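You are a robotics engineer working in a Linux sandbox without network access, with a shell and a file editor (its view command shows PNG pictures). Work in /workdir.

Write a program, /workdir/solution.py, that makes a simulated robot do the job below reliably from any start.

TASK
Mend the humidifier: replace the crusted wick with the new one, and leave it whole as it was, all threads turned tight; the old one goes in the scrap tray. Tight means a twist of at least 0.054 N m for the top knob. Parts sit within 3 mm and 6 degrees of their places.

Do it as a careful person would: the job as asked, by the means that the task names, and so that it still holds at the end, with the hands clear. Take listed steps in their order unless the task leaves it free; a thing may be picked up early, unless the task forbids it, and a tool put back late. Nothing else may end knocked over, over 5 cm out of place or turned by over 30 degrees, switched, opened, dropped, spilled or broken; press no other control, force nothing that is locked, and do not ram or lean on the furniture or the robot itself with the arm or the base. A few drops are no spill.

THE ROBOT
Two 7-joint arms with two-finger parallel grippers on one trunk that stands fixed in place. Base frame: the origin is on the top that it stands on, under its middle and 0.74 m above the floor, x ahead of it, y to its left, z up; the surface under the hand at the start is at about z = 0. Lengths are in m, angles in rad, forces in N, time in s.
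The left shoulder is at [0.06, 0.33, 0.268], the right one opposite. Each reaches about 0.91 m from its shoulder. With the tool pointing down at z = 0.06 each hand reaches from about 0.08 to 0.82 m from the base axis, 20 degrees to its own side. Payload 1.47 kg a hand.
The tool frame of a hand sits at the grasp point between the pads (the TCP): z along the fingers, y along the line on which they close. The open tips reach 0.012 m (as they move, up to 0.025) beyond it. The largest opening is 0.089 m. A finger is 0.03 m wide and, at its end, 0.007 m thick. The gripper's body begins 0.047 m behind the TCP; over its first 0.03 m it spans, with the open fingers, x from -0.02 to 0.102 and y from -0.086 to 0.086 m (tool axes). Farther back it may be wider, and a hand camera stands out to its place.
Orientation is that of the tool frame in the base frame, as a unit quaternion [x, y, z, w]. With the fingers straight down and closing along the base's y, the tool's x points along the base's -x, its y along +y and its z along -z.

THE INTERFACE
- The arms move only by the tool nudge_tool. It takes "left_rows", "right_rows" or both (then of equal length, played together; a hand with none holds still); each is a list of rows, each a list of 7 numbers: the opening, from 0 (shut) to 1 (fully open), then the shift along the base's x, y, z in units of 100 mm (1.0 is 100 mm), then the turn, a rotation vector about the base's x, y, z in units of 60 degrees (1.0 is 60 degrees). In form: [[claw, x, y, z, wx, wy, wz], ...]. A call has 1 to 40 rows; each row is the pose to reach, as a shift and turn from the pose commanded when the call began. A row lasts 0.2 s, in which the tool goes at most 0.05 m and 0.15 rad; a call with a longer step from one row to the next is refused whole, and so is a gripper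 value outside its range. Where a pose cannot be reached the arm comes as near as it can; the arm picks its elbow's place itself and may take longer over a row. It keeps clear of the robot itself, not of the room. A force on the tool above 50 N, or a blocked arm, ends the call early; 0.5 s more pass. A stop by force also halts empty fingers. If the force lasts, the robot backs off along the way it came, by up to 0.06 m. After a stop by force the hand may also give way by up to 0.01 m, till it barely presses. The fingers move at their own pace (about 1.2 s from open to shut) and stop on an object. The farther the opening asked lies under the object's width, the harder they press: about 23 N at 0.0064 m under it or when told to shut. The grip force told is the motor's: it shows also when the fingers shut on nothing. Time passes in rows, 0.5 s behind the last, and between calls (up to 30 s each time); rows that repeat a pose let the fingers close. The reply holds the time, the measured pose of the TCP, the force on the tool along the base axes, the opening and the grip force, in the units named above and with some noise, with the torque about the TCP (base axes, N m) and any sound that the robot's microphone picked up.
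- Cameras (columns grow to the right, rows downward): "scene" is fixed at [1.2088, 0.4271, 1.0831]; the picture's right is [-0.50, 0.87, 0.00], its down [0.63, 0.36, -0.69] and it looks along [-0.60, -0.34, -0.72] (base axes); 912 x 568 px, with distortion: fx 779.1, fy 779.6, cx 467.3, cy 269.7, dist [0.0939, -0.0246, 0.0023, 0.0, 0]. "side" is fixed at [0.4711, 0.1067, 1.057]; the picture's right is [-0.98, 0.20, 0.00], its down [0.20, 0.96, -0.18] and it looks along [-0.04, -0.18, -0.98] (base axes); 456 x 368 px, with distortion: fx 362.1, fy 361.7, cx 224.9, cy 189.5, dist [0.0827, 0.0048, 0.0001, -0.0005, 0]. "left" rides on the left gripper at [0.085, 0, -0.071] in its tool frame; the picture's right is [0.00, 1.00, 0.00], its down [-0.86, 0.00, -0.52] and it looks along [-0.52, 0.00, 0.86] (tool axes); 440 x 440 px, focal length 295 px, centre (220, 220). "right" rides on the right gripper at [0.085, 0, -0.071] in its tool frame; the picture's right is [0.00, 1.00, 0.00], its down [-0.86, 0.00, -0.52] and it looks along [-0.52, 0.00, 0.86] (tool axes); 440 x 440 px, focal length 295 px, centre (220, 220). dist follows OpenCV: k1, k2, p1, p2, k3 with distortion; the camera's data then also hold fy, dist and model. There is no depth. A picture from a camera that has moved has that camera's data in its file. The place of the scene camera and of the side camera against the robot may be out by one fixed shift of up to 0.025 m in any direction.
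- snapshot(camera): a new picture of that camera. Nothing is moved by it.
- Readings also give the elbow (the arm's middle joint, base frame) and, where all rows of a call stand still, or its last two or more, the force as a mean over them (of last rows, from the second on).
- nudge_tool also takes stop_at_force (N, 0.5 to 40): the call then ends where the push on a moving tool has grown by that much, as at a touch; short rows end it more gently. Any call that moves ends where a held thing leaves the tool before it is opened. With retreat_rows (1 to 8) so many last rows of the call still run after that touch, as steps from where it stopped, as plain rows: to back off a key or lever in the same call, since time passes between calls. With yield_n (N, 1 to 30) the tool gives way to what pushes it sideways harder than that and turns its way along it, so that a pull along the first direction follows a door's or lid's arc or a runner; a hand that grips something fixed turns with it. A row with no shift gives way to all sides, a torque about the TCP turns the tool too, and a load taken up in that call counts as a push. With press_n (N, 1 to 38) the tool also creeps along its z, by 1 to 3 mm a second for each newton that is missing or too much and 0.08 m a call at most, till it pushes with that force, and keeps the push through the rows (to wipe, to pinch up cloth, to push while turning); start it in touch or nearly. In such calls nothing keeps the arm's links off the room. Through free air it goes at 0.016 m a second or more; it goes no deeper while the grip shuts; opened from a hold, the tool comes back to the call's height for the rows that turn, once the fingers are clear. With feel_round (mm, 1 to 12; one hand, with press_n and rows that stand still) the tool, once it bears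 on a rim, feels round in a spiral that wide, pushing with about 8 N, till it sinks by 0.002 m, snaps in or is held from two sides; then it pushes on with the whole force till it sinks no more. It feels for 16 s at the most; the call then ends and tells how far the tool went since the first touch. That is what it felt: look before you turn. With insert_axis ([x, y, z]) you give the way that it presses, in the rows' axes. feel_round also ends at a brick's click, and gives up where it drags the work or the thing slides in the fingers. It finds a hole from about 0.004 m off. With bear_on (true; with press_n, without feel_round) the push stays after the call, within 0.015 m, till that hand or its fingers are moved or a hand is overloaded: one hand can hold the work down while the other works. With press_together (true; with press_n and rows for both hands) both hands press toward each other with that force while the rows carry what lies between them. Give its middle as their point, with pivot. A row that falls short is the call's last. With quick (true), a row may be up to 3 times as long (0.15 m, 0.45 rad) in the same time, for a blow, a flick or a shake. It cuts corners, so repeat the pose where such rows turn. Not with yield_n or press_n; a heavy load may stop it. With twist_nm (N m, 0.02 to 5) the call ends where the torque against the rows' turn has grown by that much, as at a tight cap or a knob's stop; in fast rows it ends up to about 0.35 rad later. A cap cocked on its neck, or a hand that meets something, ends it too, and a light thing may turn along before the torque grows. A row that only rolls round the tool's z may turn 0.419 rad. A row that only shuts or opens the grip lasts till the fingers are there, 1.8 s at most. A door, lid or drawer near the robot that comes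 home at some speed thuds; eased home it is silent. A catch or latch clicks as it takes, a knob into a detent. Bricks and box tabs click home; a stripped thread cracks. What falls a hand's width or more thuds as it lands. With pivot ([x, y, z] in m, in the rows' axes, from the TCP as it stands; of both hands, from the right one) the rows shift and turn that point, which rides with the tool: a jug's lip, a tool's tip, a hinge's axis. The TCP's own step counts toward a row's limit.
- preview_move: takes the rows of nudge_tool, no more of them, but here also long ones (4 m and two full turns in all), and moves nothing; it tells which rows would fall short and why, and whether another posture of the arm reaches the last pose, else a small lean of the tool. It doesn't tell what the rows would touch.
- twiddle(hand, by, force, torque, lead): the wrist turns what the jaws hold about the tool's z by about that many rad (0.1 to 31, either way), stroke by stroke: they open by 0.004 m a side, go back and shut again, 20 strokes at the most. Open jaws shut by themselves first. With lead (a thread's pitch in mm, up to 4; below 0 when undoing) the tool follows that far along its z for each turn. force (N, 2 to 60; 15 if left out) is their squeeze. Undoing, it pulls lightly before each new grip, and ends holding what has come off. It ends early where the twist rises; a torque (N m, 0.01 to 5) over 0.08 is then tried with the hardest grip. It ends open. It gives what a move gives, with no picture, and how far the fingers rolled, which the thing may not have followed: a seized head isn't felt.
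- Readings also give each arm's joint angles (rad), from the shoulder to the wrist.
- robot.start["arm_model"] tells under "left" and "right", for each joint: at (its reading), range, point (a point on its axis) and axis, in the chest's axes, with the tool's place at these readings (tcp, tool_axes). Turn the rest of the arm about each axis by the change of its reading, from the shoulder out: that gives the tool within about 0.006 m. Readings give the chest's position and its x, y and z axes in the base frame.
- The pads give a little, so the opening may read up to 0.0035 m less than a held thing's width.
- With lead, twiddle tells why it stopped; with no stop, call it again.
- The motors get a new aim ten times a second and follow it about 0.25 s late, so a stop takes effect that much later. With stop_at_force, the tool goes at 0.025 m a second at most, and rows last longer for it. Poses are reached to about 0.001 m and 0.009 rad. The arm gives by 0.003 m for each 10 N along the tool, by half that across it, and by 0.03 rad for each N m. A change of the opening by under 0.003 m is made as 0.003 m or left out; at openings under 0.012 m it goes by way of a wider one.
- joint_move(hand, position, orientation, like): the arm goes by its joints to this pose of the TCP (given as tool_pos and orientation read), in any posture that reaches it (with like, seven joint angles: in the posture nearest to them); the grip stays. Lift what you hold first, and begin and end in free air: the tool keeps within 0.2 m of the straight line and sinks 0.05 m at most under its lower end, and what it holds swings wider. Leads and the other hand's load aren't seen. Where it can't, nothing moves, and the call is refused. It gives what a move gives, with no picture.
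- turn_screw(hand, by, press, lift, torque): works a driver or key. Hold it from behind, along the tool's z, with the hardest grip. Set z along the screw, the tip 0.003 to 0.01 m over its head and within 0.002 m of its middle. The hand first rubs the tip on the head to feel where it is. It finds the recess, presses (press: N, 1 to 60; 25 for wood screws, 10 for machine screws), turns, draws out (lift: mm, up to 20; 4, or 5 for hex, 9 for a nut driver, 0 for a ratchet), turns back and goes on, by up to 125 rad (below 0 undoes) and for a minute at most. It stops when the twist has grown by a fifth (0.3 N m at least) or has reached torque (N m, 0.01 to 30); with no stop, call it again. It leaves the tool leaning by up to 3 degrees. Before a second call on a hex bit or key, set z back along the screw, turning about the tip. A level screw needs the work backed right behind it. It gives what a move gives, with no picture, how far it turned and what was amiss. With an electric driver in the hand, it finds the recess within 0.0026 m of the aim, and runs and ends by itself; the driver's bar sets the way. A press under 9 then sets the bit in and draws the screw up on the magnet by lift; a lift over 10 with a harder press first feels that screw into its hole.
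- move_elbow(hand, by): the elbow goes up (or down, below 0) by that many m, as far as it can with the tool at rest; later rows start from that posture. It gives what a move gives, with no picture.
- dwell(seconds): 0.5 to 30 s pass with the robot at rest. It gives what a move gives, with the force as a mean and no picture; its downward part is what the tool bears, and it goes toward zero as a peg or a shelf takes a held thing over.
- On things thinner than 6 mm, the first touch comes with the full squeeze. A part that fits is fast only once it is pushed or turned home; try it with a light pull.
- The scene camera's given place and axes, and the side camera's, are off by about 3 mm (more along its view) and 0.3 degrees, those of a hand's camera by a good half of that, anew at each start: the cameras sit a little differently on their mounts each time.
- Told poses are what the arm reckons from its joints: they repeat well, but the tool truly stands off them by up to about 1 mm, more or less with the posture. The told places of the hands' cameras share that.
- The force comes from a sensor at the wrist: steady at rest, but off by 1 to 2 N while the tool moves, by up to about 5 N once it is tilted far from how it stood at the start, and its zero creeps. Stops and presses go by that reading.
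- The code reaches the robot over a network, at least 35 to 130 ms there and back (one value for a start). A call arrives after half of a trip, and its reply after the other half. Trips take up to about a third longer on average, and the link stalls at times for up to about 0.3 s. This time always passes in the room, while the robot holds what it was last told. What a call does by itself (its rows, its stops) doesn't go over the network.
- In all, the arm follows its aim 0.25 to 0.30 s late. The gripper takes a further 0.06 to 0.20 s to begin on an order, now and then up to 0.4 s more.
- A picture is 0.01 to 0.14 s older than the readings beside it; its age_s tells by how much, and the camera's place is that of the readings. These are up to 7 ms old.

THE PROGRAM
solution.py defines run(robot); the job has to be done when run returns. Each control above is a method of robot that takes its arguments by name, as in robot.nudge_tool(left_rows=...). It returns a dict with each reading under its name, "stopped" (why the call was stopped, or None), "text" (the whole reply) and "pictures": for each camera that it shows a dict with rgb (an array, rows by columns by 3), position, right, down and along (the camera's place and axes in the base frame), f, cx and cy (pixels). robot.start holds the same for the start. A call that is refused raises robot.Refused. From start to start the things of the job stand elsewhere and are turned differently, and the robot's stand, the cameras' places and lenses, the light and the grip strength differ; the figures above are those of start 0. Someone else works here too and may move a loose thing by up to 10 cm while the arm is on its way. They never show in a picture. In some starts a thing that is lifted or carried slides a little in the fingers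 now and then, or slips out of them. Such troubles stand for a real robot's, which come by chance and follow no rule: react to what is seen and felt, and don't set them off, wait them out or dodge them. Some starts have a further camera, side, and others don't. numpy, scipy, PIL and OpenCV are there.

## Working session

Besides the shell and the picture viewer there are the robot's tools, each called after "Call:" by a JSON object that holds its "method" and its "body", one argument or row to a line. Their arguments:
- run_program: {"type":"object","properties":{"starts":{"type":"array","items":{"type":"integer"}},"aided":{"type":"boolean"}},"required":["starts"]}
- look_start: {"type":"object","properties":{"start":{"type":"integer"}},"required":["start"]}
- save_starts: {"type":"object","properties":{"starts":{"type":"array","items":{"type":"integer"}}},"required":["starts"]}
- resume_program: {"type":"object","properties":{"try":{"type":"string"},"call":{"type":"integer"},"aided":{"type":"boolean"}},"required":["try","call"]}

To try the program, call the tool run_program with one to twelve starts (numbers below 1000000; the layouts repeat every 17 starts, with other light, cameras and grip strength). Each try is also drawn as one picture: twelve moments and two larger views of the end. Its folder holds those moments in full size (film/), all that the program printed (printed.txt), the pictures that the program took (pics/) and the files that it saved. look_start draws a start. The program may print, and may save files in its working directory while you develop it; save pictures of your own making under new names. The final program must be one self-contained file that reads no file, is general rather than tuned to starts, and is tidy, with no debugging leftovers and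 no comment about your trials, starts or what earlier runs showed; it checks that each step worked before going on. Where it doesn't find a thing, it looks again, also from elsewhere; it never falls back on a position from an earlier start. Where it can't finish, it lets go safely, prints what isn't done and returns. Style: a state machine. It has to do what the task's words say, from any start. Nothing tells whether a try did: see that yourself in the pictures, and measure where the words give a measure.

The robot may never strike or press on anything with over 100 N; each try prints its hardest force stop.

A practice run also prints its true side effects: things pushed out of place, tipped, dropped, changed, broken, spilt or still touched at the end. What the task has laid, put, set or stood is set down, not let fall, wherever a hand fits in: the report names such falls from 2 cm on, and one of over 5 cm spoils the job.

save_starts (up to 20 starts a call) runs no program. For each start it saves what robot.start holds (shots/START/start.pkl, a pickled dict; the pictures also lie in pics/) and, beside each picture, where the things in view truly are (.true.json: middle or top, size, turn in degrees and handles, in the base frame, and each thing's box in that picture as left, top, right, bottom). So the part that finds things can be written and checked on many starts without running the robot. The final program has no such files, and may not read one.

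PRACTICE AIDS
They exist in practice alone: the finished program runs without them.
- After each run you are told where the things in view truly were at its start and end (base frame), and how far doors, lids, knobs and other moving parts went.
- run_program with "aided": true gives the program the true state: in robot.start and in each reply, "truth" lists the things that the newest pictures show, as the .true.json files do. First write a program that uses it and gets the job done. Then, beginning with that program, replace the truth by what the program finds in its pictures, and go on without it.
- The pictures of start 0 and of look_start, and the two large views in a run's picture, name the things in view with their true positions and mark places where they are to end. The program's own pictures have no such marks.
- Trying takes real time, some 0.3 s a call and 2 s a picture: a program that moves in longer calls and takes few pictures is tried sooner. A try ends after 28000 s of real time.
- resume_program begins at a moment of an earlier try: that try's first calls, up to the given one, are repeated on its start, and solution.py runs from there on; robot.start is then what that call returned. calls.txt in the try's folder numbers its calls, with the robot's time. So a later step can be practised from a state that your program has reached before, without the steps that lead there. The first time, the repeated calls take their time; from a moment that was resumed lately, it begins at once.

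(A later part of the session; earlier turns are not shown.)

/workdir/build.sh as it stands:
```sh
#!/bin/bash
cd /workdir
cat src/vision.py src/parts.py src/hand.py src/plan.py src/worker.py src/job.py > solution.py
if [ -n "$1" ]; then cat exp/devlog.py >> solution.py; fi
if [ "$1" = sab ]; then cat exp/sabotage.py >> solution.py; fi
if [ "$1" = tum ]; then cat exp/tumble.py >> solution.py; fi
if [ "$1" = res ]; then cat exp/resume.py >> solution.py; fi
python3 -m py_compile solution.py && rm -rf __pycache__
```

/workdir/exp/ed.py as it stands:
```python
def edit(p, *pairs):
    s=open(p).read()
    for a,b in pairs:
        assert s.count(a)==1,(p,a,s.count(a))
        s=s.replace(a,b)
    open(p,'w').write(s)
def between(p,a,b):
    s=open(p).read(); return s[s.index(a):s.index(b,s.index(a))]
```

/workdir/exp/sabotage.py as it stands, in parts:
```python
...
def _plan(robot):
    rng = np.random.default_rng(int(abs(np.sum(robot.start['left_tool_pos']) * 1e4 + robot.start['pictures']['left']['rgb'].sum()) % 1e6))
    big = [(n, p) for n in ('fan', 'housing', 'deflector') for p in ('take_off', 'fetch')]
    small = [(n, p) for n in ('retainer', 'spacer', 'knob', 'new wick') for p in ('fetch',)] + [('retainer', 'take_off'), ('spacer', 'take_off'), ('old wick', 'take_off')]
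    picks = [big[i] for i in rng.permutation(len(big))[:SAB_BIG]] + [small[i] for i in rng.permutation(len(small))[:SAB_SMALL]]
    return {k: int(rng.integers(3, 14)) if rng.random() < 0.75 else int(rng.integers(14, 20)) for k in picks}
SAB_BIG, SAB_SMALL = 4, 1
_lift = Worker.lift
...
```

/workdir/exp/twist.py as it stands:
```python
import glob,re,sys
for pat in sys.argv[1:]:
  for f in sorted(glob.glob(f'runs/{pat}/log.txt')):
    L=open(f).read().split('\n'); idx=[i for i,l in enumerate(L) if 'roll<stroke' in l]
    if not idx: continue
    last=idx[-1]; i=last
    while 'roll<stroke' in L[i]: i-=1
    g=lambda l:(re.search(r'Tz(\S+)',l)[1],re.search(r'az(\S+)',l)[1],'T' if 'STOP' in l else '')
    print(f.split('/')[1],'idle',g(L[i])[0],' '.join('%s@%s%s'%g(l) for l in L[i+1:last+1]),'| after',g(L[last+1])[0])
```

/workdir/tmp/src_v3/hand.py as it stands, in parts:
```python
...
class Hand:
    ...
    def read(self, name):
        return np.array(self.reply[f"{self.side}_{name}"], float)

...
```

Call:
{"method": "run_program", "body": {
  "starts": [47,48,49,50,51,52,53,54,55,56,57,58]
}}

```text
start 47: the program ran to its end; ended at 565 s after 377 calls; force stops 0; side effects: none; picture: runs/027_start47/film.png
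truly, at the start (base frame, m): humidifier water bowl middle [0.439, -0.094, 0.094], turned 147.0 degrees; new wick middle [0.315, -0.048, 0.039], turned 3.0 degrees; wick retainer middle [0.439, -0.094, 0.085], turned 147.0 degrees; fan cartridge middle [0.439, -0.094, 0.104], turned 147.0 degrees; humidifier housing middle [0.439, -0.094, 0.094], turned 147.0 degrees; air deflector middle [0.439, -0.094, 0.157], turned 147.0 degrees; top knob middle [0.439, -0.094, 0.176], turned 147.0 degrees; scrap top [0.285, 0.094, 0.013], turned 173.0 degrees; humidifier leaflet middle [0.544, -0.336, 0.133], turned -177.0 degrees; scrap tray middle [0.285, 0.094, 0.02], turned 173.0 degrees; humidifier project board middle [0.478, -0.015, 0.005], turned 173.0 degrees
truly, at the end (base frame, m): humidifier water bowl middle [0.444, -0.097, 0.094], turned 142.0 degrees; new wick middle [0.443, -0.097, 0.047], turned 6.0 degrees; fan cartridge middle [0.443, -0.097, 0.104], turned 171.0 degrees; fan spacer middle [0.444, -0.097, 0.124], turned 145.0 degrees; humidifier housing middle [0.443, -0.097, 0.094], turned 142.0 degrees; air deflector middle [0.444, -0.097, 0.157], turned 141.0 degrees; top knob middle [0.444, -0.097, 0.176], turned 34.0 degrees; crusted wick middle [0.286, 0.092, 0.043], turned 135.0 degrees; scrap top [0.285, 0.093, 0.013], turned 173.0 degrees; scrap tray middle [0.285, 0.093, 0.02], turned 173.0 degrees; humidifier project board middle [0.479, -0.015, 0.005], turned 173.0 degrees; humidifier leaflet middle [0.544, -0.336, 0.133], turned -177.0 degrees
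The humidifier has its new wick and is closed tight; the old wick is in the scrap tray.
END t 564.3 calls 377 cpu 22.324804797

start 48: the program ran to its end; ended at 643 s after 402 calls; force stops 0; side effects: none; picture: runs/027_start48/film.png
truly, at the start (base frame, m): humidifier water bowl middle [0.536, 0.024, 0.094], turned 167.0 degrees; new wick middle [0.428, 0.047, 0.039], turned -8.0 degrees; wick retainer middle [0.536, 0.024, 0.085], turned 167.0 degrees; fan cartridge middle [0.535, 0.024, 0.104], turned 167.0 degrees; humidifier housing middle [0.536, 0.024, 0.094], turned 167.0 degrees; air deflector middle [0.536, 0.024, 0.157], turned 167.0 degrees; top knob middle [0.536, 0.024, 0.176], turned 167.0 degrees; scrap top [0.382, 0.149, 0.013], turned 173.0 degrees; scrap tray middle [0.382, 0.149, 0.02], turned 173.0 degrees; humidifier leaflet middle [0.533, -0.29, 0.133], turned -180.0 degrees; humidifier project board middle [0.575, 0.04, 0.005], turned 173.0 degrees
truly, at the end (base frame, m): humidifier water bowl middle [0.538, 0.027, 0.094], turned 168.0 degrees; new wick middle [0.537, 0.027, 0.047], turned -3.0 degrees; wick retainer middle [0.538, 0.027, 0.085], turned 177.0 degrees; fan cartridge middle [0.538, 0.027, 0.104], turned 169.0 degrees; humidifier housing middle [0.538, 0.027, 0.094], turned 173.0 degrees; air deflector middle [0.539, 0.026, 0.157], turned 176.0 degrees; top knob middle [0.538, 0.027, 0.176], turned 49.0 degrees; crusted wick middle [0.383, 0.147, 0.043], turned 158.0 degrees; scrap top [0.383, 0.148, 0.013], turned 173.0 degrees; scrap tray middle [0.383, 0.148, 0.02], turned 173.0 degrees; humidifier project board middle [0.576, 0.04, 0.005], turned 173.0 degrees; humidifier leaflet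 middle [0.533, -0.29, 0.133], turned -180.0 degrees
Setback: the spacer has slipped from the fingers.
Setback: the spacer had toppled.
Setback: the housing is not in its place.
The humidifier has its new wick and is closed tight; the old wick is in the scrap tray.
END t 642.2 calls 402 cpu 31.364918048

start 49: the program ran to its end; ended at 609 s after 377 calls; force stops 0; side effects: none; picture: runs/027_start49/film.png
truly, at the start (base frame, m): humidifier water bowl middle [0.614, -0.089, 0.094], turned -150.0 degrees; new wick middle [0.461, -0.137, 0.039], turned -1.0 degrees; wick retainer middle [0.614, -0.089, 0.085], turned -150.0 degrees; fan cartridge middle [0.614, -0.089, 0.104], turned -150.0 degrees; humidifier housing middle [0.614, -0.089, 0.094], turned -150.0 degrees; air deflector middle [0.614, -0.089, 0.157], turned -150.0 degrees; top knob middle [0.614, -0.089, 0.176], turned -150.0 degrees; scrap top [0.386, 0.066, 0.013], turned 179.0 degrees; humidifier leaflet middle [0.607, -0.311, 0.133], turned 179.0 degrees; scrap tray middle [0.386, 0.066, 0.02], turned 179.0 degrees; humidifier project board middle [0.589, -0.023, 0.005], turned 179.0 degrees
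truly, at the end (base frame, m): humidifier water bowl middle [0.614, -0.091, 0.094], turned -148.0 degrees; new wick middle [0.612, -0.091, 0.047], turned 12.0 degrees; wick retainer middle [0.613, -0.091, 0.085], turned -150.0 degrees; fan cartridge middle [0.612, -0.091, 0.104], turned -151.0 degrees; humidifier housing middle [0.613, -0.091, 0.094], turned -151.0 degrees; air deflector middle [0.613, -0.091, 0.157], turned -151.0 degrees; top knob middle [0.614, -0.091, 0.176], turned 52.0 degrees; crusted wick middle [0.385, 0.065, 0.043], turned -139.0 degrees; scrap top [0.386, 0.066, 0.013], turned 179.0 degrees; scrap tray middle [0.386, 0.066, 0.02], turned 179.0 degrees; humidifier project board middle [0.589, -0.023, 0.005], turned 179.0 degrees
The humidifier has its new wick and is closed tight; the old wick is in the scrap tray.
END t 608.3 calls 377 cpu 21.984349702

start 50: the program ran to its end; ended at 632 s after 428 calls; force stops 0; side effects: none; picture: runs/027_start50/film.png
truly, at the start (base frame, m): humidifier water bowl middle [0.528, -0.018, 0.094], turned -167.0 degrees; new wick middle [0.389, -0.131, 0.039], turned 80.0 degrees; fan cartridge middle [0.528, -0.018, 0.104], turned -167.0 degrees; humidifier housing middle [0.528, -0.018, 0.094], turned -167.0 degrees; air deflector middle [0.528, -0.018, 0.157], turned -167.0 degrees; top knob middle [0.528, -0.018, 0.176], turned -167.0 degrees; scrap top [0.375, 0.079, 0.013], turned 174.0 degrees; scrap tray middle [0.375, 0.079, 0.02], turned 174.0 degrees; humidifier leaflet middle [0.585, -0.337, 0.133], turned 178.0 degrees
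truly, at the end (base frame, m): humidifier water bowl middle [0.532, -0.02, 0.094], turned -168.0 degrees; new wick middle [0.531, -0.02, 0.047], turned 97.0 degrees; wick retainer middle [0.532, -0.02, 0.085], turned -144.0 degrees; fan cartridge middle [0.531, -0.02, 0.104], turned 172.0 degrees; humidifier housing middle [0.532, -0.02, 0.094], turned -164.0 degrees; air deflector middle [0.532, -0.02, 0.157], turned -163.0 degrees; top knob middle [0.532, -0.02, 0.176], turned 43.0 degrees; crusted wick middle [0.37, 0.08, 0.043], turned -167.0 degrees; scrap top [0.375, 0.079, 0.013], turned 175.0 degrees; scrap tray middle [0.375, 0.079, 0.02], turned 175.0 degrees; humidifier project board middle [0.571, -0.026, 0.005], turned 175.0 degrees; humidifier leaflet middle [0.585, -0.337, 0.133], turned 178.0 degrees
Setback: the spacer has slipped from the fingers.
Setback: the spacer has slipped from the fingers.
Setback: the retainer has slipped from the fingers.
Setback: the fan has slipped from the fingers.
The humidifier has its new wick and is closed tight; the old wick is in the scrap tray.
END t 631.5 calls 428 cpu 38.44772086

start 51: the program ran to its end; ended at 550 s after 364 calls; force stops 0; side effects: none; picture: runs/027_start51/film.png
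truly, at the start (base frame, m): humidifier water bowl middle [0.479, 0.002, 0.094], turned 177.0 degrees; new wick middle [0.264, -0.163, 0.039], turned 168.0 degrees; wick retainer middle [0.479, 0.002, 0.085], turned 177.0 degrees; fan cartridge middle [0.479, 0.002, 0.104], turned 177.0 degrees; humidifier housing middle [0.479, 0.002, 0.094], turned 177.0 degrees; air deflector middle [0.479, 0.002, 0.157], turned 177.0 degrees; top knob middle [0.479, 0.002, 0.176], turned 177.0 degrees; scrap top [0.283, 0.055, 0.013], turned -180.0 degrees; humidifier project board middle [0.488, -0.029, 0.005], turned -180.0 degrees; scrap tray middle [0.283, 0.055, 0.02], turned -180.0 degrees; humidifier leaflet middle [0.617, -0.32, 0.133], turned -177.0 degrees
truly, at the end (base frame, m): humidifier water bowl middle [0.481, 0.0, 0.094], turned 177.0 degrees; new wick middle [0.479, 0.0, 0.047], turned -163.0 degrees; fan cartridge middle [0.48, 0.001, 0.104], turned 174.0 degrees; humidifier housing middle [0.481, 0.0, 0.094], turned 177.0 degrees; air deflector middle [0.481, 0.0, 0.157], turned 171.0 degrees; top knob middle [0.481, 0.0, 0.176], turned 77.0 degrees; crusted wick middle [0.279, 0.055, 0.043], turned 165.0 degrees; scrap top [0.283, 0.054, 0.013], turned -180.0 degrees; scrap tray middle [0.283, 0.054, 0.02], turned -180.0 degrees; humidifier project board middle [0.489, -0.03, 0.005], turned -180.0 degrees
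The humidifier has its new wick and is closed tight; the old wick is in the scrap tray.
END t 549.6 calls 364 cpu 20.332927619

start 52: the program ran to its end; ended at 597 s after 374 calls; force stops 0; side effects: none; picture: runs/027_start52/film.png
truly, at the start (base frame, m): humidifier water bowl middle [0.642, -0.007, 0.094], turned -146.0 degrees; new wick middle [0.381, -0.048, 0.039], turned -121.0 degrees; wick retainer middle [0.642, -0.007, 0.085], turned -146.0 degrees; fan cartridge middle [0.641, -0.007, 0.104], turned -146.0 degrees; humidifier housing middle [0.642, -0.007, 0.094], turned -146.0 degrees; air deflector middle [0.642, -0.007, 0.157], turned -146.0 degrees; top knob middle [0.642, -0.007, 0.176], turned -146.0 degrees; scrap top [0.424, 0.059, 0.013], turned -177.0 degrees; scrap tray middle [0.424, 0.059, 0.02], turned -177.0 degrees; humidifier leaflet middle [0.559, -0.338, 0.133], turned 179.0 degrees
truly, at the end (base frame, m): humidifier water bowl middle [0.642, -0.007, 0.094], turned -150.0 degrees; new wick middle [0.642, -0.007, 0.047], turned -105.0 degrees; wick retainer middle [0.642, -0.007, 0.085], turned -151.0 degrees; fan cartridge middle [0.641, -0.007, 0.104], turned -151.0 degrees; humidifier housing middle [0.642, -0.007, 0.094], turned -150.0 degrees; air deflector middle [0.642, -0.007, 0.157], turned -154.0 degrees; top knob middle [0.642, -0.007, 0.176], turned 62.0 degrees; crusted wick middle [0.421, 0.059, 0.043], turned -152.0 degrees; scrap top [0.424, 0.059, 0.013], turned -177.0 degrees; scrap tray middle [0.424, 0.059, 0.02], turned -177.0 degrees; humidifier project board middle [0.633, -0.015, 0.005], turned -177.0 degrees; humidifier leaflet middle [0.559, -0.338, 0.133], turned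 179.0 degrees
The humidifier has its new wick and is closed tight; the old wick is in the scrap tray.
END t 597.0 calls 374 cpu 20.504309182

start 53: the program ran to its end; ended at 560 s after 372 calls; force stops 0; side effects: none; picture: runs/027_start53/film.png
truly, at the start (base frame, m): humidifier water bowl middle [0.356, 0.006, 0.094], turned 14.0 degrees; new wick middle [0.622, 0.127, 0.039], turned 157.0 degrees; wick retainer middle [0.356, 0.006, 0.085], turned 14.0 degrees; fan cartridge middle [0.357, 0.006, 0.104], turned 14.0 degrees; humidifier housing middle [0.356, 0.006, 0.094], turned 14.0 degrees; air deflector middle [0.356, 0.006, 0.157], turned 14.0 degrees; top knob middle [0.356, 0.006, 0.176], turned 14.0 degrees; scrap top [0.604, -0.047, 0.013], turned -2.0 degrees; humidifier leaflet middle [0.407, 0.339, 0.133], turned -1.0 degrees; humidifier project board middle [0.402, 0.045, 0.005], turned -2.0 degrees
truly, at the end (base frame, m): humidifier water bowl middle [0.356, 0.008, 0.094], turned 13.0 degrees; new wick middle [0.357, 0.009, 0.047], turned 167.0 degrees; wick retainer middle [0.356, 0.009, 0.085], turned 13.0 degrees; fan cartridge middle [0.357, 0.009, 0.104], turned 15.0 degrees; humidifier housing middle [0.356, 0.009, 0.094], turned 14.0 degrees; air deflector middle [0.356, 0.009, 0.157], turned 15.0 degrees; top knob middle [0.356, 0.008, 0.176], turned 40.0 degrees; crusted wick middle [0.601, -0.044, 0.043], turned -34.0 degrees; scrap top [0.604, -0.047, 0.013], turned -2.0 degrees; scrap tray middle [0.604, -0.047, 0.02], turned -2.0 degrees; humidifier leaflet middle [0.407, 0.339, 0.133], turned -1.0 degrees; humidifier project board middle [0.402, 0.045, 0.005], turned -2.0 degrees
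Setback: the fingers missed the deflector.
Setback: the deflector is not in its place.
The humidifier has its new wick and is closed tight; the old wick is in the scrap tray.
END t 559.8 calls 372 cpu 21.927979676

start 54: the program ran to its end; ended at 585 s after 373 calls; force stops 0; side effects: none; picture: runs/027_start54/film.png
truly, at the start (base frame, m): humidifier water bowl middle [0.574, 0.044, 0.094], turned 177.0 degrees; new wick middle [0.377, -0.127, 0.039], turned 32.0 degrees; fan cartridge middle [0.574, 0.045, 0.104], turned 177.0 degrees; humidifier housing middle [0.574, 0.044, 0.094], turned 177.0 degrees; air deflector middle [0.574, 0.044, 0.157], turned 177.0 degrees; top knob middle [0.574, 0.044, 0.176], turned 177.0 degrees; scrap top [0.404, 0.097, 0.013], turned -179.0 degrees; scrap tray middle [0.404, 0.097, 0.02], turned -179.0 degrees; humidifier project board middle [0.61, 0.014, 0.005], turned -179.0 degrees
truly, at the end (base frame, m): humidifier water bowl middle [0.578, 0.046, 0.094], turned 175.0 degrees; new wick middle [0.578, 0.046, 0.047], turned 59.0 degrees; fan cartridge middle [0.578, 0.046, 0.104], turned 176.0 degrees; humidifier housing middle [0.579, 0.046, 0.094], turned 175.0 degrees; air deflector middle [0.579, 0.046, 0.157], turned 176.0 degrees; top knob middle [0.578, 0.046, 0.176], turned 21.0 degrees; crusted wick middle [0.405, 0.099, 0.043], turned 178.0 degrees; scrap top [0.405, 0.096, 0.013], turned -179.0 degrees; scrap tray middle [0.405, 0.096, 0.02], turned -179.0 degrees; humidifier project board middle [0.611, 0.014, 0.005], turned -179.0 degrees
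Setback: the fingers missed the retainer.
Setback: the retainer is not in its place.
The humidifier has its new wick and is closed tight; the old wick is in the scrap tray.
END t 584.3 calls 373 cpu 22.959058919

start 55: the program ran to its end; ended at 591 s after 378 calls; force stops 0; side effects: none; picture: runs/027_start55/film.png
truly, at the start (base frame, m): humidifier water bowl middle [0.621, -0.083, 0.094], turned 167.0 degrees; new wick middle [0.496, 0.05, 0.039], turned 94.0 degrees; wick retainer middle [0.621, -0.083, 0.085], turned 167.0 degrees; fan cartridge middle [0.62, -0.082, 0.104], turned 167.0 degrees; humidifier housing middle [0.621, -0.083, 0.094], turned 167.0 degrees; air deflector middle [0.621, -0.083, 0.157], turned 167.0 degrees; top knob middle [0.621, -0.083, 0.176], turned 167.0 degrees; scrap top [0.336, 0.082, 0.013], turned 180.0 degrees; humidifier leaflet middle [0.581, -0.288, 0.133], turned 178.0 degrees; humidifier project board middle [0.541, -0.004, 0.005], turned 180.0 degrees; scrap tray middle [0.336, 0.082, 0.02], turned 180.0 degrees
truly, at the end (base frame, m): humidifier water bowl middle [0.622, -0.085, 0.094], turned 168.0 degrees; new wick middle [0.622, -0.084, 0.047], turned 85.0 degrees; fan cartridge middle [0.621, -0.084, 0.104], turned 172.0 degrees; humidifier housing middle [0.622, -0.084, 0.094], turned 168.0 degrees; air deflector middle [0.622, -0.084, 0.157], turned 169.0 degrees; top knob middle [0.622, -0.085, 0.176], turned 12.0 degrees; crusted wick middle [0.322, 0.083, 0.043], turned 166.0 degrees; scrap top [0.336, 0.082, 0.013], turned 180.0 degrees; scrap tray middle [0.336, 0.082, 0.02], turned 180.0 degrees; humidifier project board middle [0.541, -0.004, 0.005], turned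 180.0 degrees
The humidifier has its new wick and is closed tight; the old wick is in the scrap tray.
END t 590.7 calls 378 cpu 22.797355063

start 56: the program ran to its end; ended at 597 s after 371 calls; force stops 0; side effects: none; picture: runs/027_start56/film.png
truly, at the start (base frame, m): humidifier water bowl middle [0.667, -0.085, 0.094], turned -137.0 degrees; new wick middle [0.505, -0.108, 0.039], turned 67.0 degrees; fan cartridge middle [0.666, -0.085, 0.104], turned -137.0 degrees; fan spacer middle [0.667, -0.085, 0.124], turned -137.0 degrees; humidifier housing middle [0.667, -0.085, 0.094], turned -137.0 degrees; air deflector middle [0.667, -0.085, 0.157], turned -137.0 degrees; top knob middle [0.667, -0.085, 0.176], turned -137.0 degrees; scrap top [0.388, 0.085, 0.013], turned 180.0 degrees; scrap tray middle [0.388, 0.085, 0.02], turned 180.0 degrees; humidifier leaflet middle [0.577, -0.29, 0.133], turned -179.0 degrees; humidifier project board middle [0.592, -0.001, 0.005], turned 180.0 degrees
truly, at the end (base frame, m): humidifier water bowl middle [0.667, -0.087, 0.094], turned -137.0 degrees; new wick middle [0.665, -0.087, 0.047], turned 80.0 degrees; fan cartridge middle [0.666, -0.087, 0.104], turned -136.0 degrees; humidifier housing middle [0.666, -0.087, 0.094], turned -137.0 degrees; air deflector middle [0.666, -0.087, 0.157], turned -136.0 degrees; top knob middle [0.667, -0.087, 0.176], turned 67.0 degrees; crusted wick middle [0.385, 0.081, 0.043], turned -131.0 degrees; scrap top [0.388, 0.085, 0.013], turned 180.0 degrees; scrap tray middle [0.388, 0.085, 0.02], turned 180.0 degrees; humidifier project board middle [0.592, -0.002, 0.005], turned 180.0 degrees
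The humidifier has its new wick and is closed tight; the old wick is in the scrap tray.
END t 596.7 calls 371 cpu 20.876490788

start 57: the program ran to its end; ended at 568 s after 378 calls; force stops 0; side effects: none; picture: runs/027_start57/film.png
truly, at the start (base frame, m): humidifier water bowl middle [0.432, 0.012, 0.094], turned 9.0 degrees; new wick middle [0.611, 0.187, 0.039], turned 26.0 degrees; wick retainer middle [0.432, 0.012, 0.085], turned 9.0 degrees; fan cartridge middle [0.433, 0.012, 0.104], turned 9.0 degrees; humidifier housing middle [0.432, 0.012, 0.094], turned 9.0 degrees; air deflector middle [0.432, 0.012, 0.157], turned 9.0 degrees; top knob middle [0.432, 0.012, 0.176], turned 9.0 degrees; scrap top [0.63, -0.031, 0.013], turned 2.0 degrees; humidifier project board middle [0.422, 0.047, 0.005], turned 2.0 degrees; humidifier leaflet middle [0.401, 0.337, 0.133], turned 0.0 degrees; scrap tray middle [0.63, -0.031, 0.02], turned 2.0 degrees
truly, at the end (base frame, m): humidifier water bowl middle [0.433, 0.011, 0.094], turned 9.0 degrees; new wick middle [0.432, 0.01, 0.047], turned 15.0 degrees; wick retainer middle [0.432, 0.011, 0.085], turned 12.0 degrees; fan cartridge middle [0.433, 0.01, 0.104], turned 12.0 degrees; humidifier housing middle [0.432, 0.01, 0.094], turned 9.0 degrees; air deflector middle [0.432, 0.01, 0.157], turned 13.0 degrees; top knob middle [0.433, 0.011, 0.176], turned 41.0 degrees; crusted wick middle [0.63, -0.027, 0.043], turned -46.0 degrees; scrap top [0.63, -0.031, 0.013], turned 2.0 degrees; scrap tray middle [0.63, -0.031, 0.02], turned 2.0 degrees; humidifier leaflet middle [0.401, 0.337, 0.133], turned 0.0 degrees; humidifier project board middle [0.422, 0.047, 0.005],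 turned 2.0 degrees
The humidifier has its new wick and is closed tight; the old wick is in the scrap tray.
END t 568.1 calls 378 cpu 21.266459332

start 58: the program ran to its end; ended at 571 s after 360 calls; force stops 0; side effects: none; picture: runs/027_start58/film.png
truly, at the start (base frame, m): humidifier water bowl middle [0.503, -0.015, 0.094], turned 151.0 degrees; new wick middle [0.334, -0.152, 0.039], turned -36.0 degrees; wick retainer middle [0.503, -0.015, 0.085], turned 151.0 degrees; fan cartridge middle [0.502, -0.014, 0.104], turned 151.0 degrees; fan spacer middle [0.503, -0.015, 0.124], turned 151.0 degrees; humidifier housing middle [0.503, -0.015, 0.094], turned 151.0 degrees; air deflector middle [0.503, -0.015, 0.157], turned 151.0 degrees; top knob middle [0.503, -0.015, 0.176], turned 151.0 degrees; scrap top [0.333, 0.053, 0.013], turned -176.0 degrees; scrap tray middle [0.333, 0.053, 0.02], turned -176.0 degrees; humidifier leaflet middle [0.504, -0.344, 0.133], turned 179.0 degrees; humidifier project board middle [0.543, -0.019, 0.005], turned -176.0 degrees
truly, at the end (base frame, m): humidifier water bowl middle [0.509, -0.016, 0.094], turned 146.0 degrees; new wick middle [0.508, -0.016, 0.047], turned -16.0 degrees; fan cartridge middle [0.509, -0.015, 0.104], turned 145.0 degrees; humidifier housing middle [0.509, -0.016, 0.094], turned 146.0 degrees; air deflector middle [0.51, -0.016, 0.157], turned 144.0 degrees; top knob middle [0.509, -0.016, 0.176], turned 25.0 degrees; crusted wick middle [0.329, 0.053, 0.043], turned 144.0 degrees; scrap top [0.334, 0.053, 0.013], turned -176.0 degrees; scrap tray middle [0.334, 0.053, 0.02], turned -176.0 degrees; humidifier project board middle [0.544, -0.019, 0.005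], turned -176.0 degrees; humidifier leaflet middle [0.504, -0.344, 0.133], turned 179.0 degrees
The humidifier has its new wick and is closed tight; the old wick is in the scrap tray.
END t 571.2 calls 360 cpu 19.558770779
```

```bash
cd /workdir; python3 exp/twist.py '027_*'; ls runs/027_start50/film
```

```text
027_start47 idle 0.02 -0.04@-141T 0.11@-146 | after 0.02
027_start48 idle 0.00 -0.06@-111T 0.10@-116 | after 0.00
027_start49 idle 0.01 -0.05@-150T 0.10@-155 | after 0.01
027_start50 idle 0.02 -0.05@-142T 0.09@-147 0.11@-153 | after 0.01
027_start51 idle -0.01 -0.09@-93T 0.06@-99 0.15@-104 | after -0.02
027_start52 idle 0.00 -0.04@-140T 0.09@-145 | after 0.01
027_start53 idle 0.01 -0.04@128T 0.07@123 0.10@117 | after 0.01
027_start54 idle 0.00 -0.06@-136T 0.08@-142 | after 0.00
027_start55 idle 0.00 -0.07@-154T 0.08@-159 | after 0.00
027_start56 idle 0.00 -0.04@-150T 0.09@-156 | after 0.01
027_start57 idle -0.01 -0.05@129T 0.06@124 0.08@118 | after 0.00
027_start58 idle 0.00 -0.05@-137T 0.08@-143 | after 0.01
00_0s.png
01_22s.png
02_61s.png
03_88s.png
04_113s.png
05_144s.png
06_202s.png
07_252s.png
08_316s.png
09_395s.png
10_542s.png
11_632s.png
```

View /workdir/runs/027_start50/film.png

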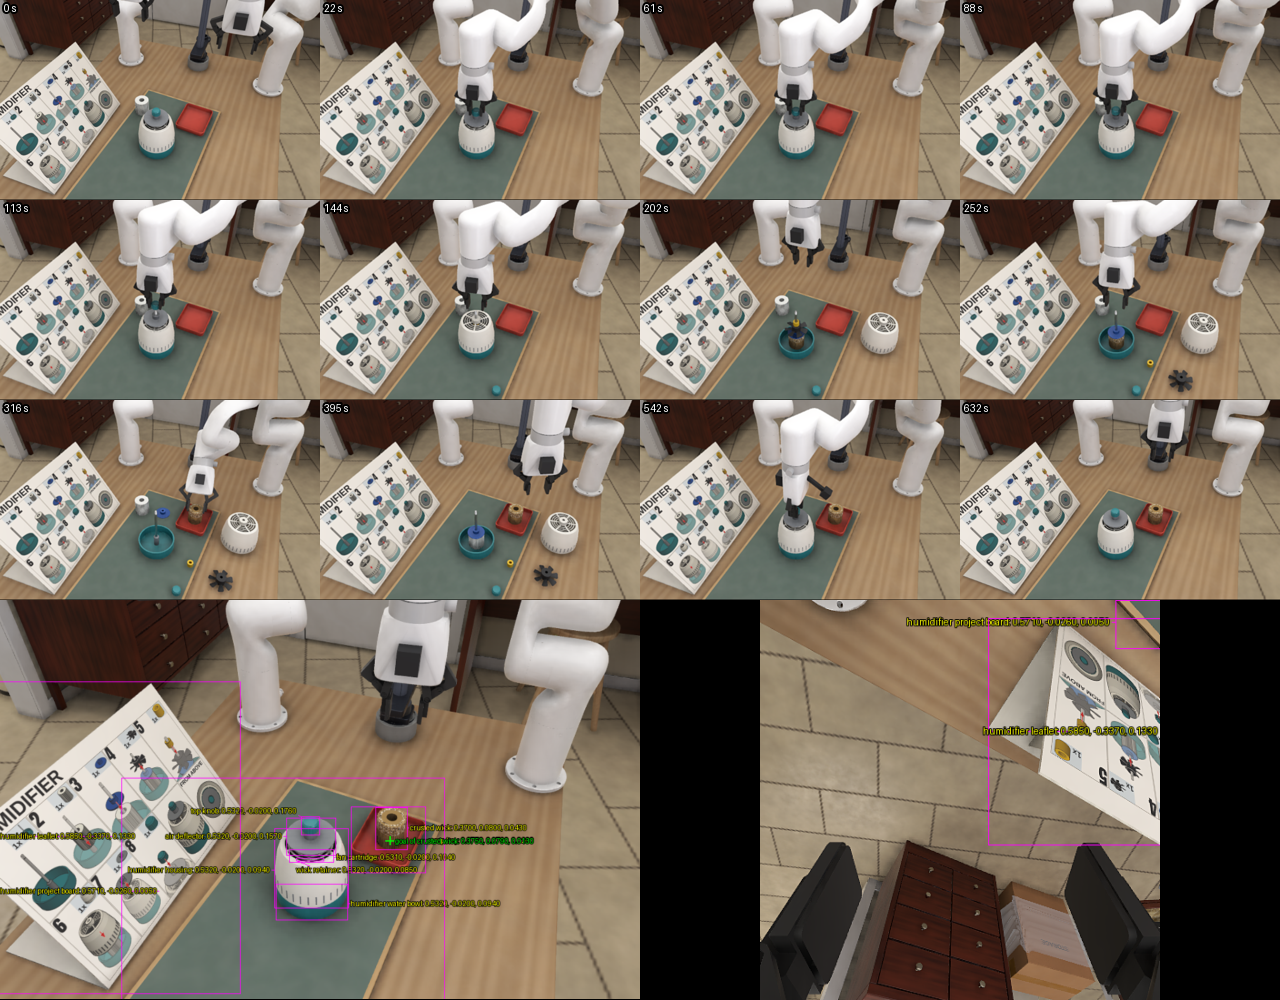

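```bash
cd /workdir && for r in 027_start48 027_start50; do grep -n -B3 -A40 "has slipped" runs/$r/log.txt | grep -v " search [a-z]" | grep "slipped\|STOP\|search_fallen\|grip<grip\|== " | cut -c1-215 | sed 's/   */ /g' | head -32; echo; done
```

```text
135-== park call 108 t182 cpu6 held=spacer stack=3
136- 110 t185.3 l n10 p[540.7 160.2 102.2] miss[ 0.1 0.3 14.3] az39 sw58 ti0 F[-0.1 -0.5 0.6] Tz0.00 o13.3 el532 STOP:stopped in row 10 (left hand): the held thing left the tool; the commanded pose is now the m
137:Setback: the spacer has slipped from the fingers.
138-== recover call 110 t185 cpu7 held=None stack=3
148- search_fallen p119 spacer [570.1 175. 15.9] d[0. 0. 0.] lean 73.1 e1.00 c1.00 [find_astray<recover<run]
149-== fetch call 119 t194 cpu12 held=None stack=3
150-== right_up call 119 t194 cpu12 held=None stack=3
156- 125 t207.9 l n1 p[569.2 174.2 40.2] miss[-0.2 -0.1 -0. ] az26 sw43 ti30 F[0. 0.3 1.9] Tz-0.02 o20.0 el516 [grip<grip]
158- 127 t216.8 l n15 p[194.4 -4.7 24.4] miss[-0.6 0.3 13.5] az-23 sw45 ti65 F[ 0.5 -1.6 0.6] Tz-0.17 o19.7 el420 stop_ STOP:stopped in row 10 (left hand): the force on the tool changed by as much as was asked
161-== recover call 128 t219 cpu12 held=None stack=3
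171- search_fallen p137 spacer [167.9 -0.1 0.3] d[0. 0. 0.] lean 1.2 e1.00 c1.00 [find_astray<recover<run]
172-== fetch call 137 t229 cpu17 held=None stack=3

134- 109 t170.5 l n1 p[528.4 -19.1 144. ] miss[-0.8 -0.4 -0.5] az8 sw45 ti0 F[0.1 0.1 0.8] Tz0.01 o20.0 el501 [grip<grip]
135- 110 t171.9 l n6 p[529.1 -19.1 201.5] miss[ -0.1 -0.4 -23.5] az8 sw45 ti0 F[ 0.1 -0.1 0.5] Tz0.00 o13.1 el511 STOP:stopped in row 5 (left hand): the held thing left the tool; the commanded pose is now the m
136:Setback: the spacer has slipped from the fingers.
137-== recover call 110 t172 cpu7 held=None stack=3
147- search_fallen p119 spacer [529. -18.5 116.1] d[0. 0. 0.] lean 1.0 e1.00 c1.00 [find_astray<recover<run]
148-== fetch call 119 t180 cpu14 held=None stack=3
154- 126 t194.8 l n1 p[528.9 -18.9 145. ] miss[-0.3 -0.2 -0.1] az8 sw45 ti0 F[ 0.2 -0.2 0.3] Tz0.01 o19.6 el499 [grip<grip]
155- 127 t196.2 l n6 p[529.4 -19.2 202. ] miss[ 0.2 -0.5 -23.5] az8 sw45 ti0 F[ 0.1 -0.3 0.2] Tz0.00 o12.9 el510 STOP:stopped in row 5 (left hand): the held thing left the tool; the commanded pose is now the m
156:Setback: the spacer has slipped from the fingers.
157-== recover call 127 t196 cpu14 held=None stack=3
167- search_fallen p136 spacer [529.7 -18.1 114.9] d[0. 0. 0.] lean 1.9 e1.00 c1.00 [find_astray<recover<run]
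168-== fetch call 136 t203 cpu20 held=None stack=3
174- 143 t216.6 l n1 p[528.9 -19. 144.1] miss[-0.3 -0.3 0. ] az8 sw45 ti0 F[ 0.2 -0.5 0.4] Tz0.00 o19.6 el498 [grip<grip]
178-== park call 145 t218 cpu20 held=spacer stack=3
182- 149 t225.3 l n14 p[570.1 113.7 37. ] miss[ 0.7 -1. 11.5] az22 sw45 ti0 F[ 0.1 -0.3 0.9] Tz0.00 o19.6 el484 stop_ STOP:stopped in row 11 (left hand): the force on the tool changed by as much as was asked; t
185-== take_off call 151 t227 cpu21 held=None stack=3
191- 158 t236.1 l n1 p[521.4 -20.6 132.2] miss[ 0.3 -0.3 -0.3] az8 sw46 ti40 F[-0.7 0.7 0.3] Tz0.08 o32.0 el528 [grip<grip]
195-== park call 160 t238 cpu22 held=fan stack=2
212-== park call 175 t262 cpu23 held=retainer stack=1
213- 177 t264.8 l n11 p[366.4 -49.7 91.3] miss[ 0.3 -0.5 -0.6] az-5 sw46 ti40 F[ 0.1 -0.7 0.3] Tz0.12 o13.6 el546 STOP:stopped in row 11 (left hand): the held thing left the tool; the commanded pose is now the 
214:Setback: the retainer has slipped from the fingers.
215-== recover call 177 t265 cpu23 held=None stack=1
225- search_fallen p186 retainer [375.2 -48.8 7.9] d[0. 0. 0.] lean 1.5 e1.00 c1.00 [find_astray<recover<run]
226-== fetch call 186 t273 cpu26 held=None stack=1
232- 193 t284.4 l n1 p[367. -48.1 42. ] miss[-0.2 -0.2 -0.3] az-5 sw46 ti40 F[ 0.3 -0.4 0.6] Tz0.09 o22.1 el527 [grip<grip]
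236-== park call 195 t288 cpu27 held=retainer stack=1
240- 199 t293.6 l n14 p[367.9 -50.1 42.1] miss[ 1. -0.8 12.2] az-5 sw46 ti40 F[ 0. -0.4 0.7] Tz0.11 o22.1 el526 stop_ STOP:stopped in row 10 (left hand): the force on the tool changed by as much as was asked; 
243-== take_off call 201 t296 cpu27 held=None stack=1
249- 208 t304.7 l n1 p[522.5 -20.4 82.2] miss[-0.1 -0.4 0.5] az9 sw46 ti40 F[-0.4 -0.1 0.7] Tz0.07 o52.4 el513 [grip<grip]
253-== scrap call 210 t308 cpu27 held=old wick stack=0
328- 268 t386.1 l n1 p[581.4 214.7 40.8] miss[ 0. -0.5 0.3] az33 sw46 ti40 F[-0.2 -0.3 1. ] Tz0.05 o32.0 el514 [grip<grip]
329- 269 t387.9 l n14 p[581.3 214.5 135.5] miss[ -0.1 -0.7 -102.5] az34 sw46 ti40 F[-0.2 -0.3 0.4] Tz0.04 o22.1 el547 STOP:stopped in row 7 (left hand): the held thing left the tool; the commanded pose is now
```

```bash
cd /workdir && python3 - <<'E'
exec(open('exp/ed.py').read())
edit('exp/sabotage.py',("SAB_BIG, SAB_SMALL = 4, 1","SAB_BIG, SAB_SMALL = 0, 4"),
("int(rng.integers(3, 14)) if rng.random() < 0.75 else int(rng.integers(14, 20))","int(rng.integers(4, 14)) if rng.random() < 0.5 else int(rng.integers(14, 27))"))
E
./build.sh sab
```

```text
(no output)
```

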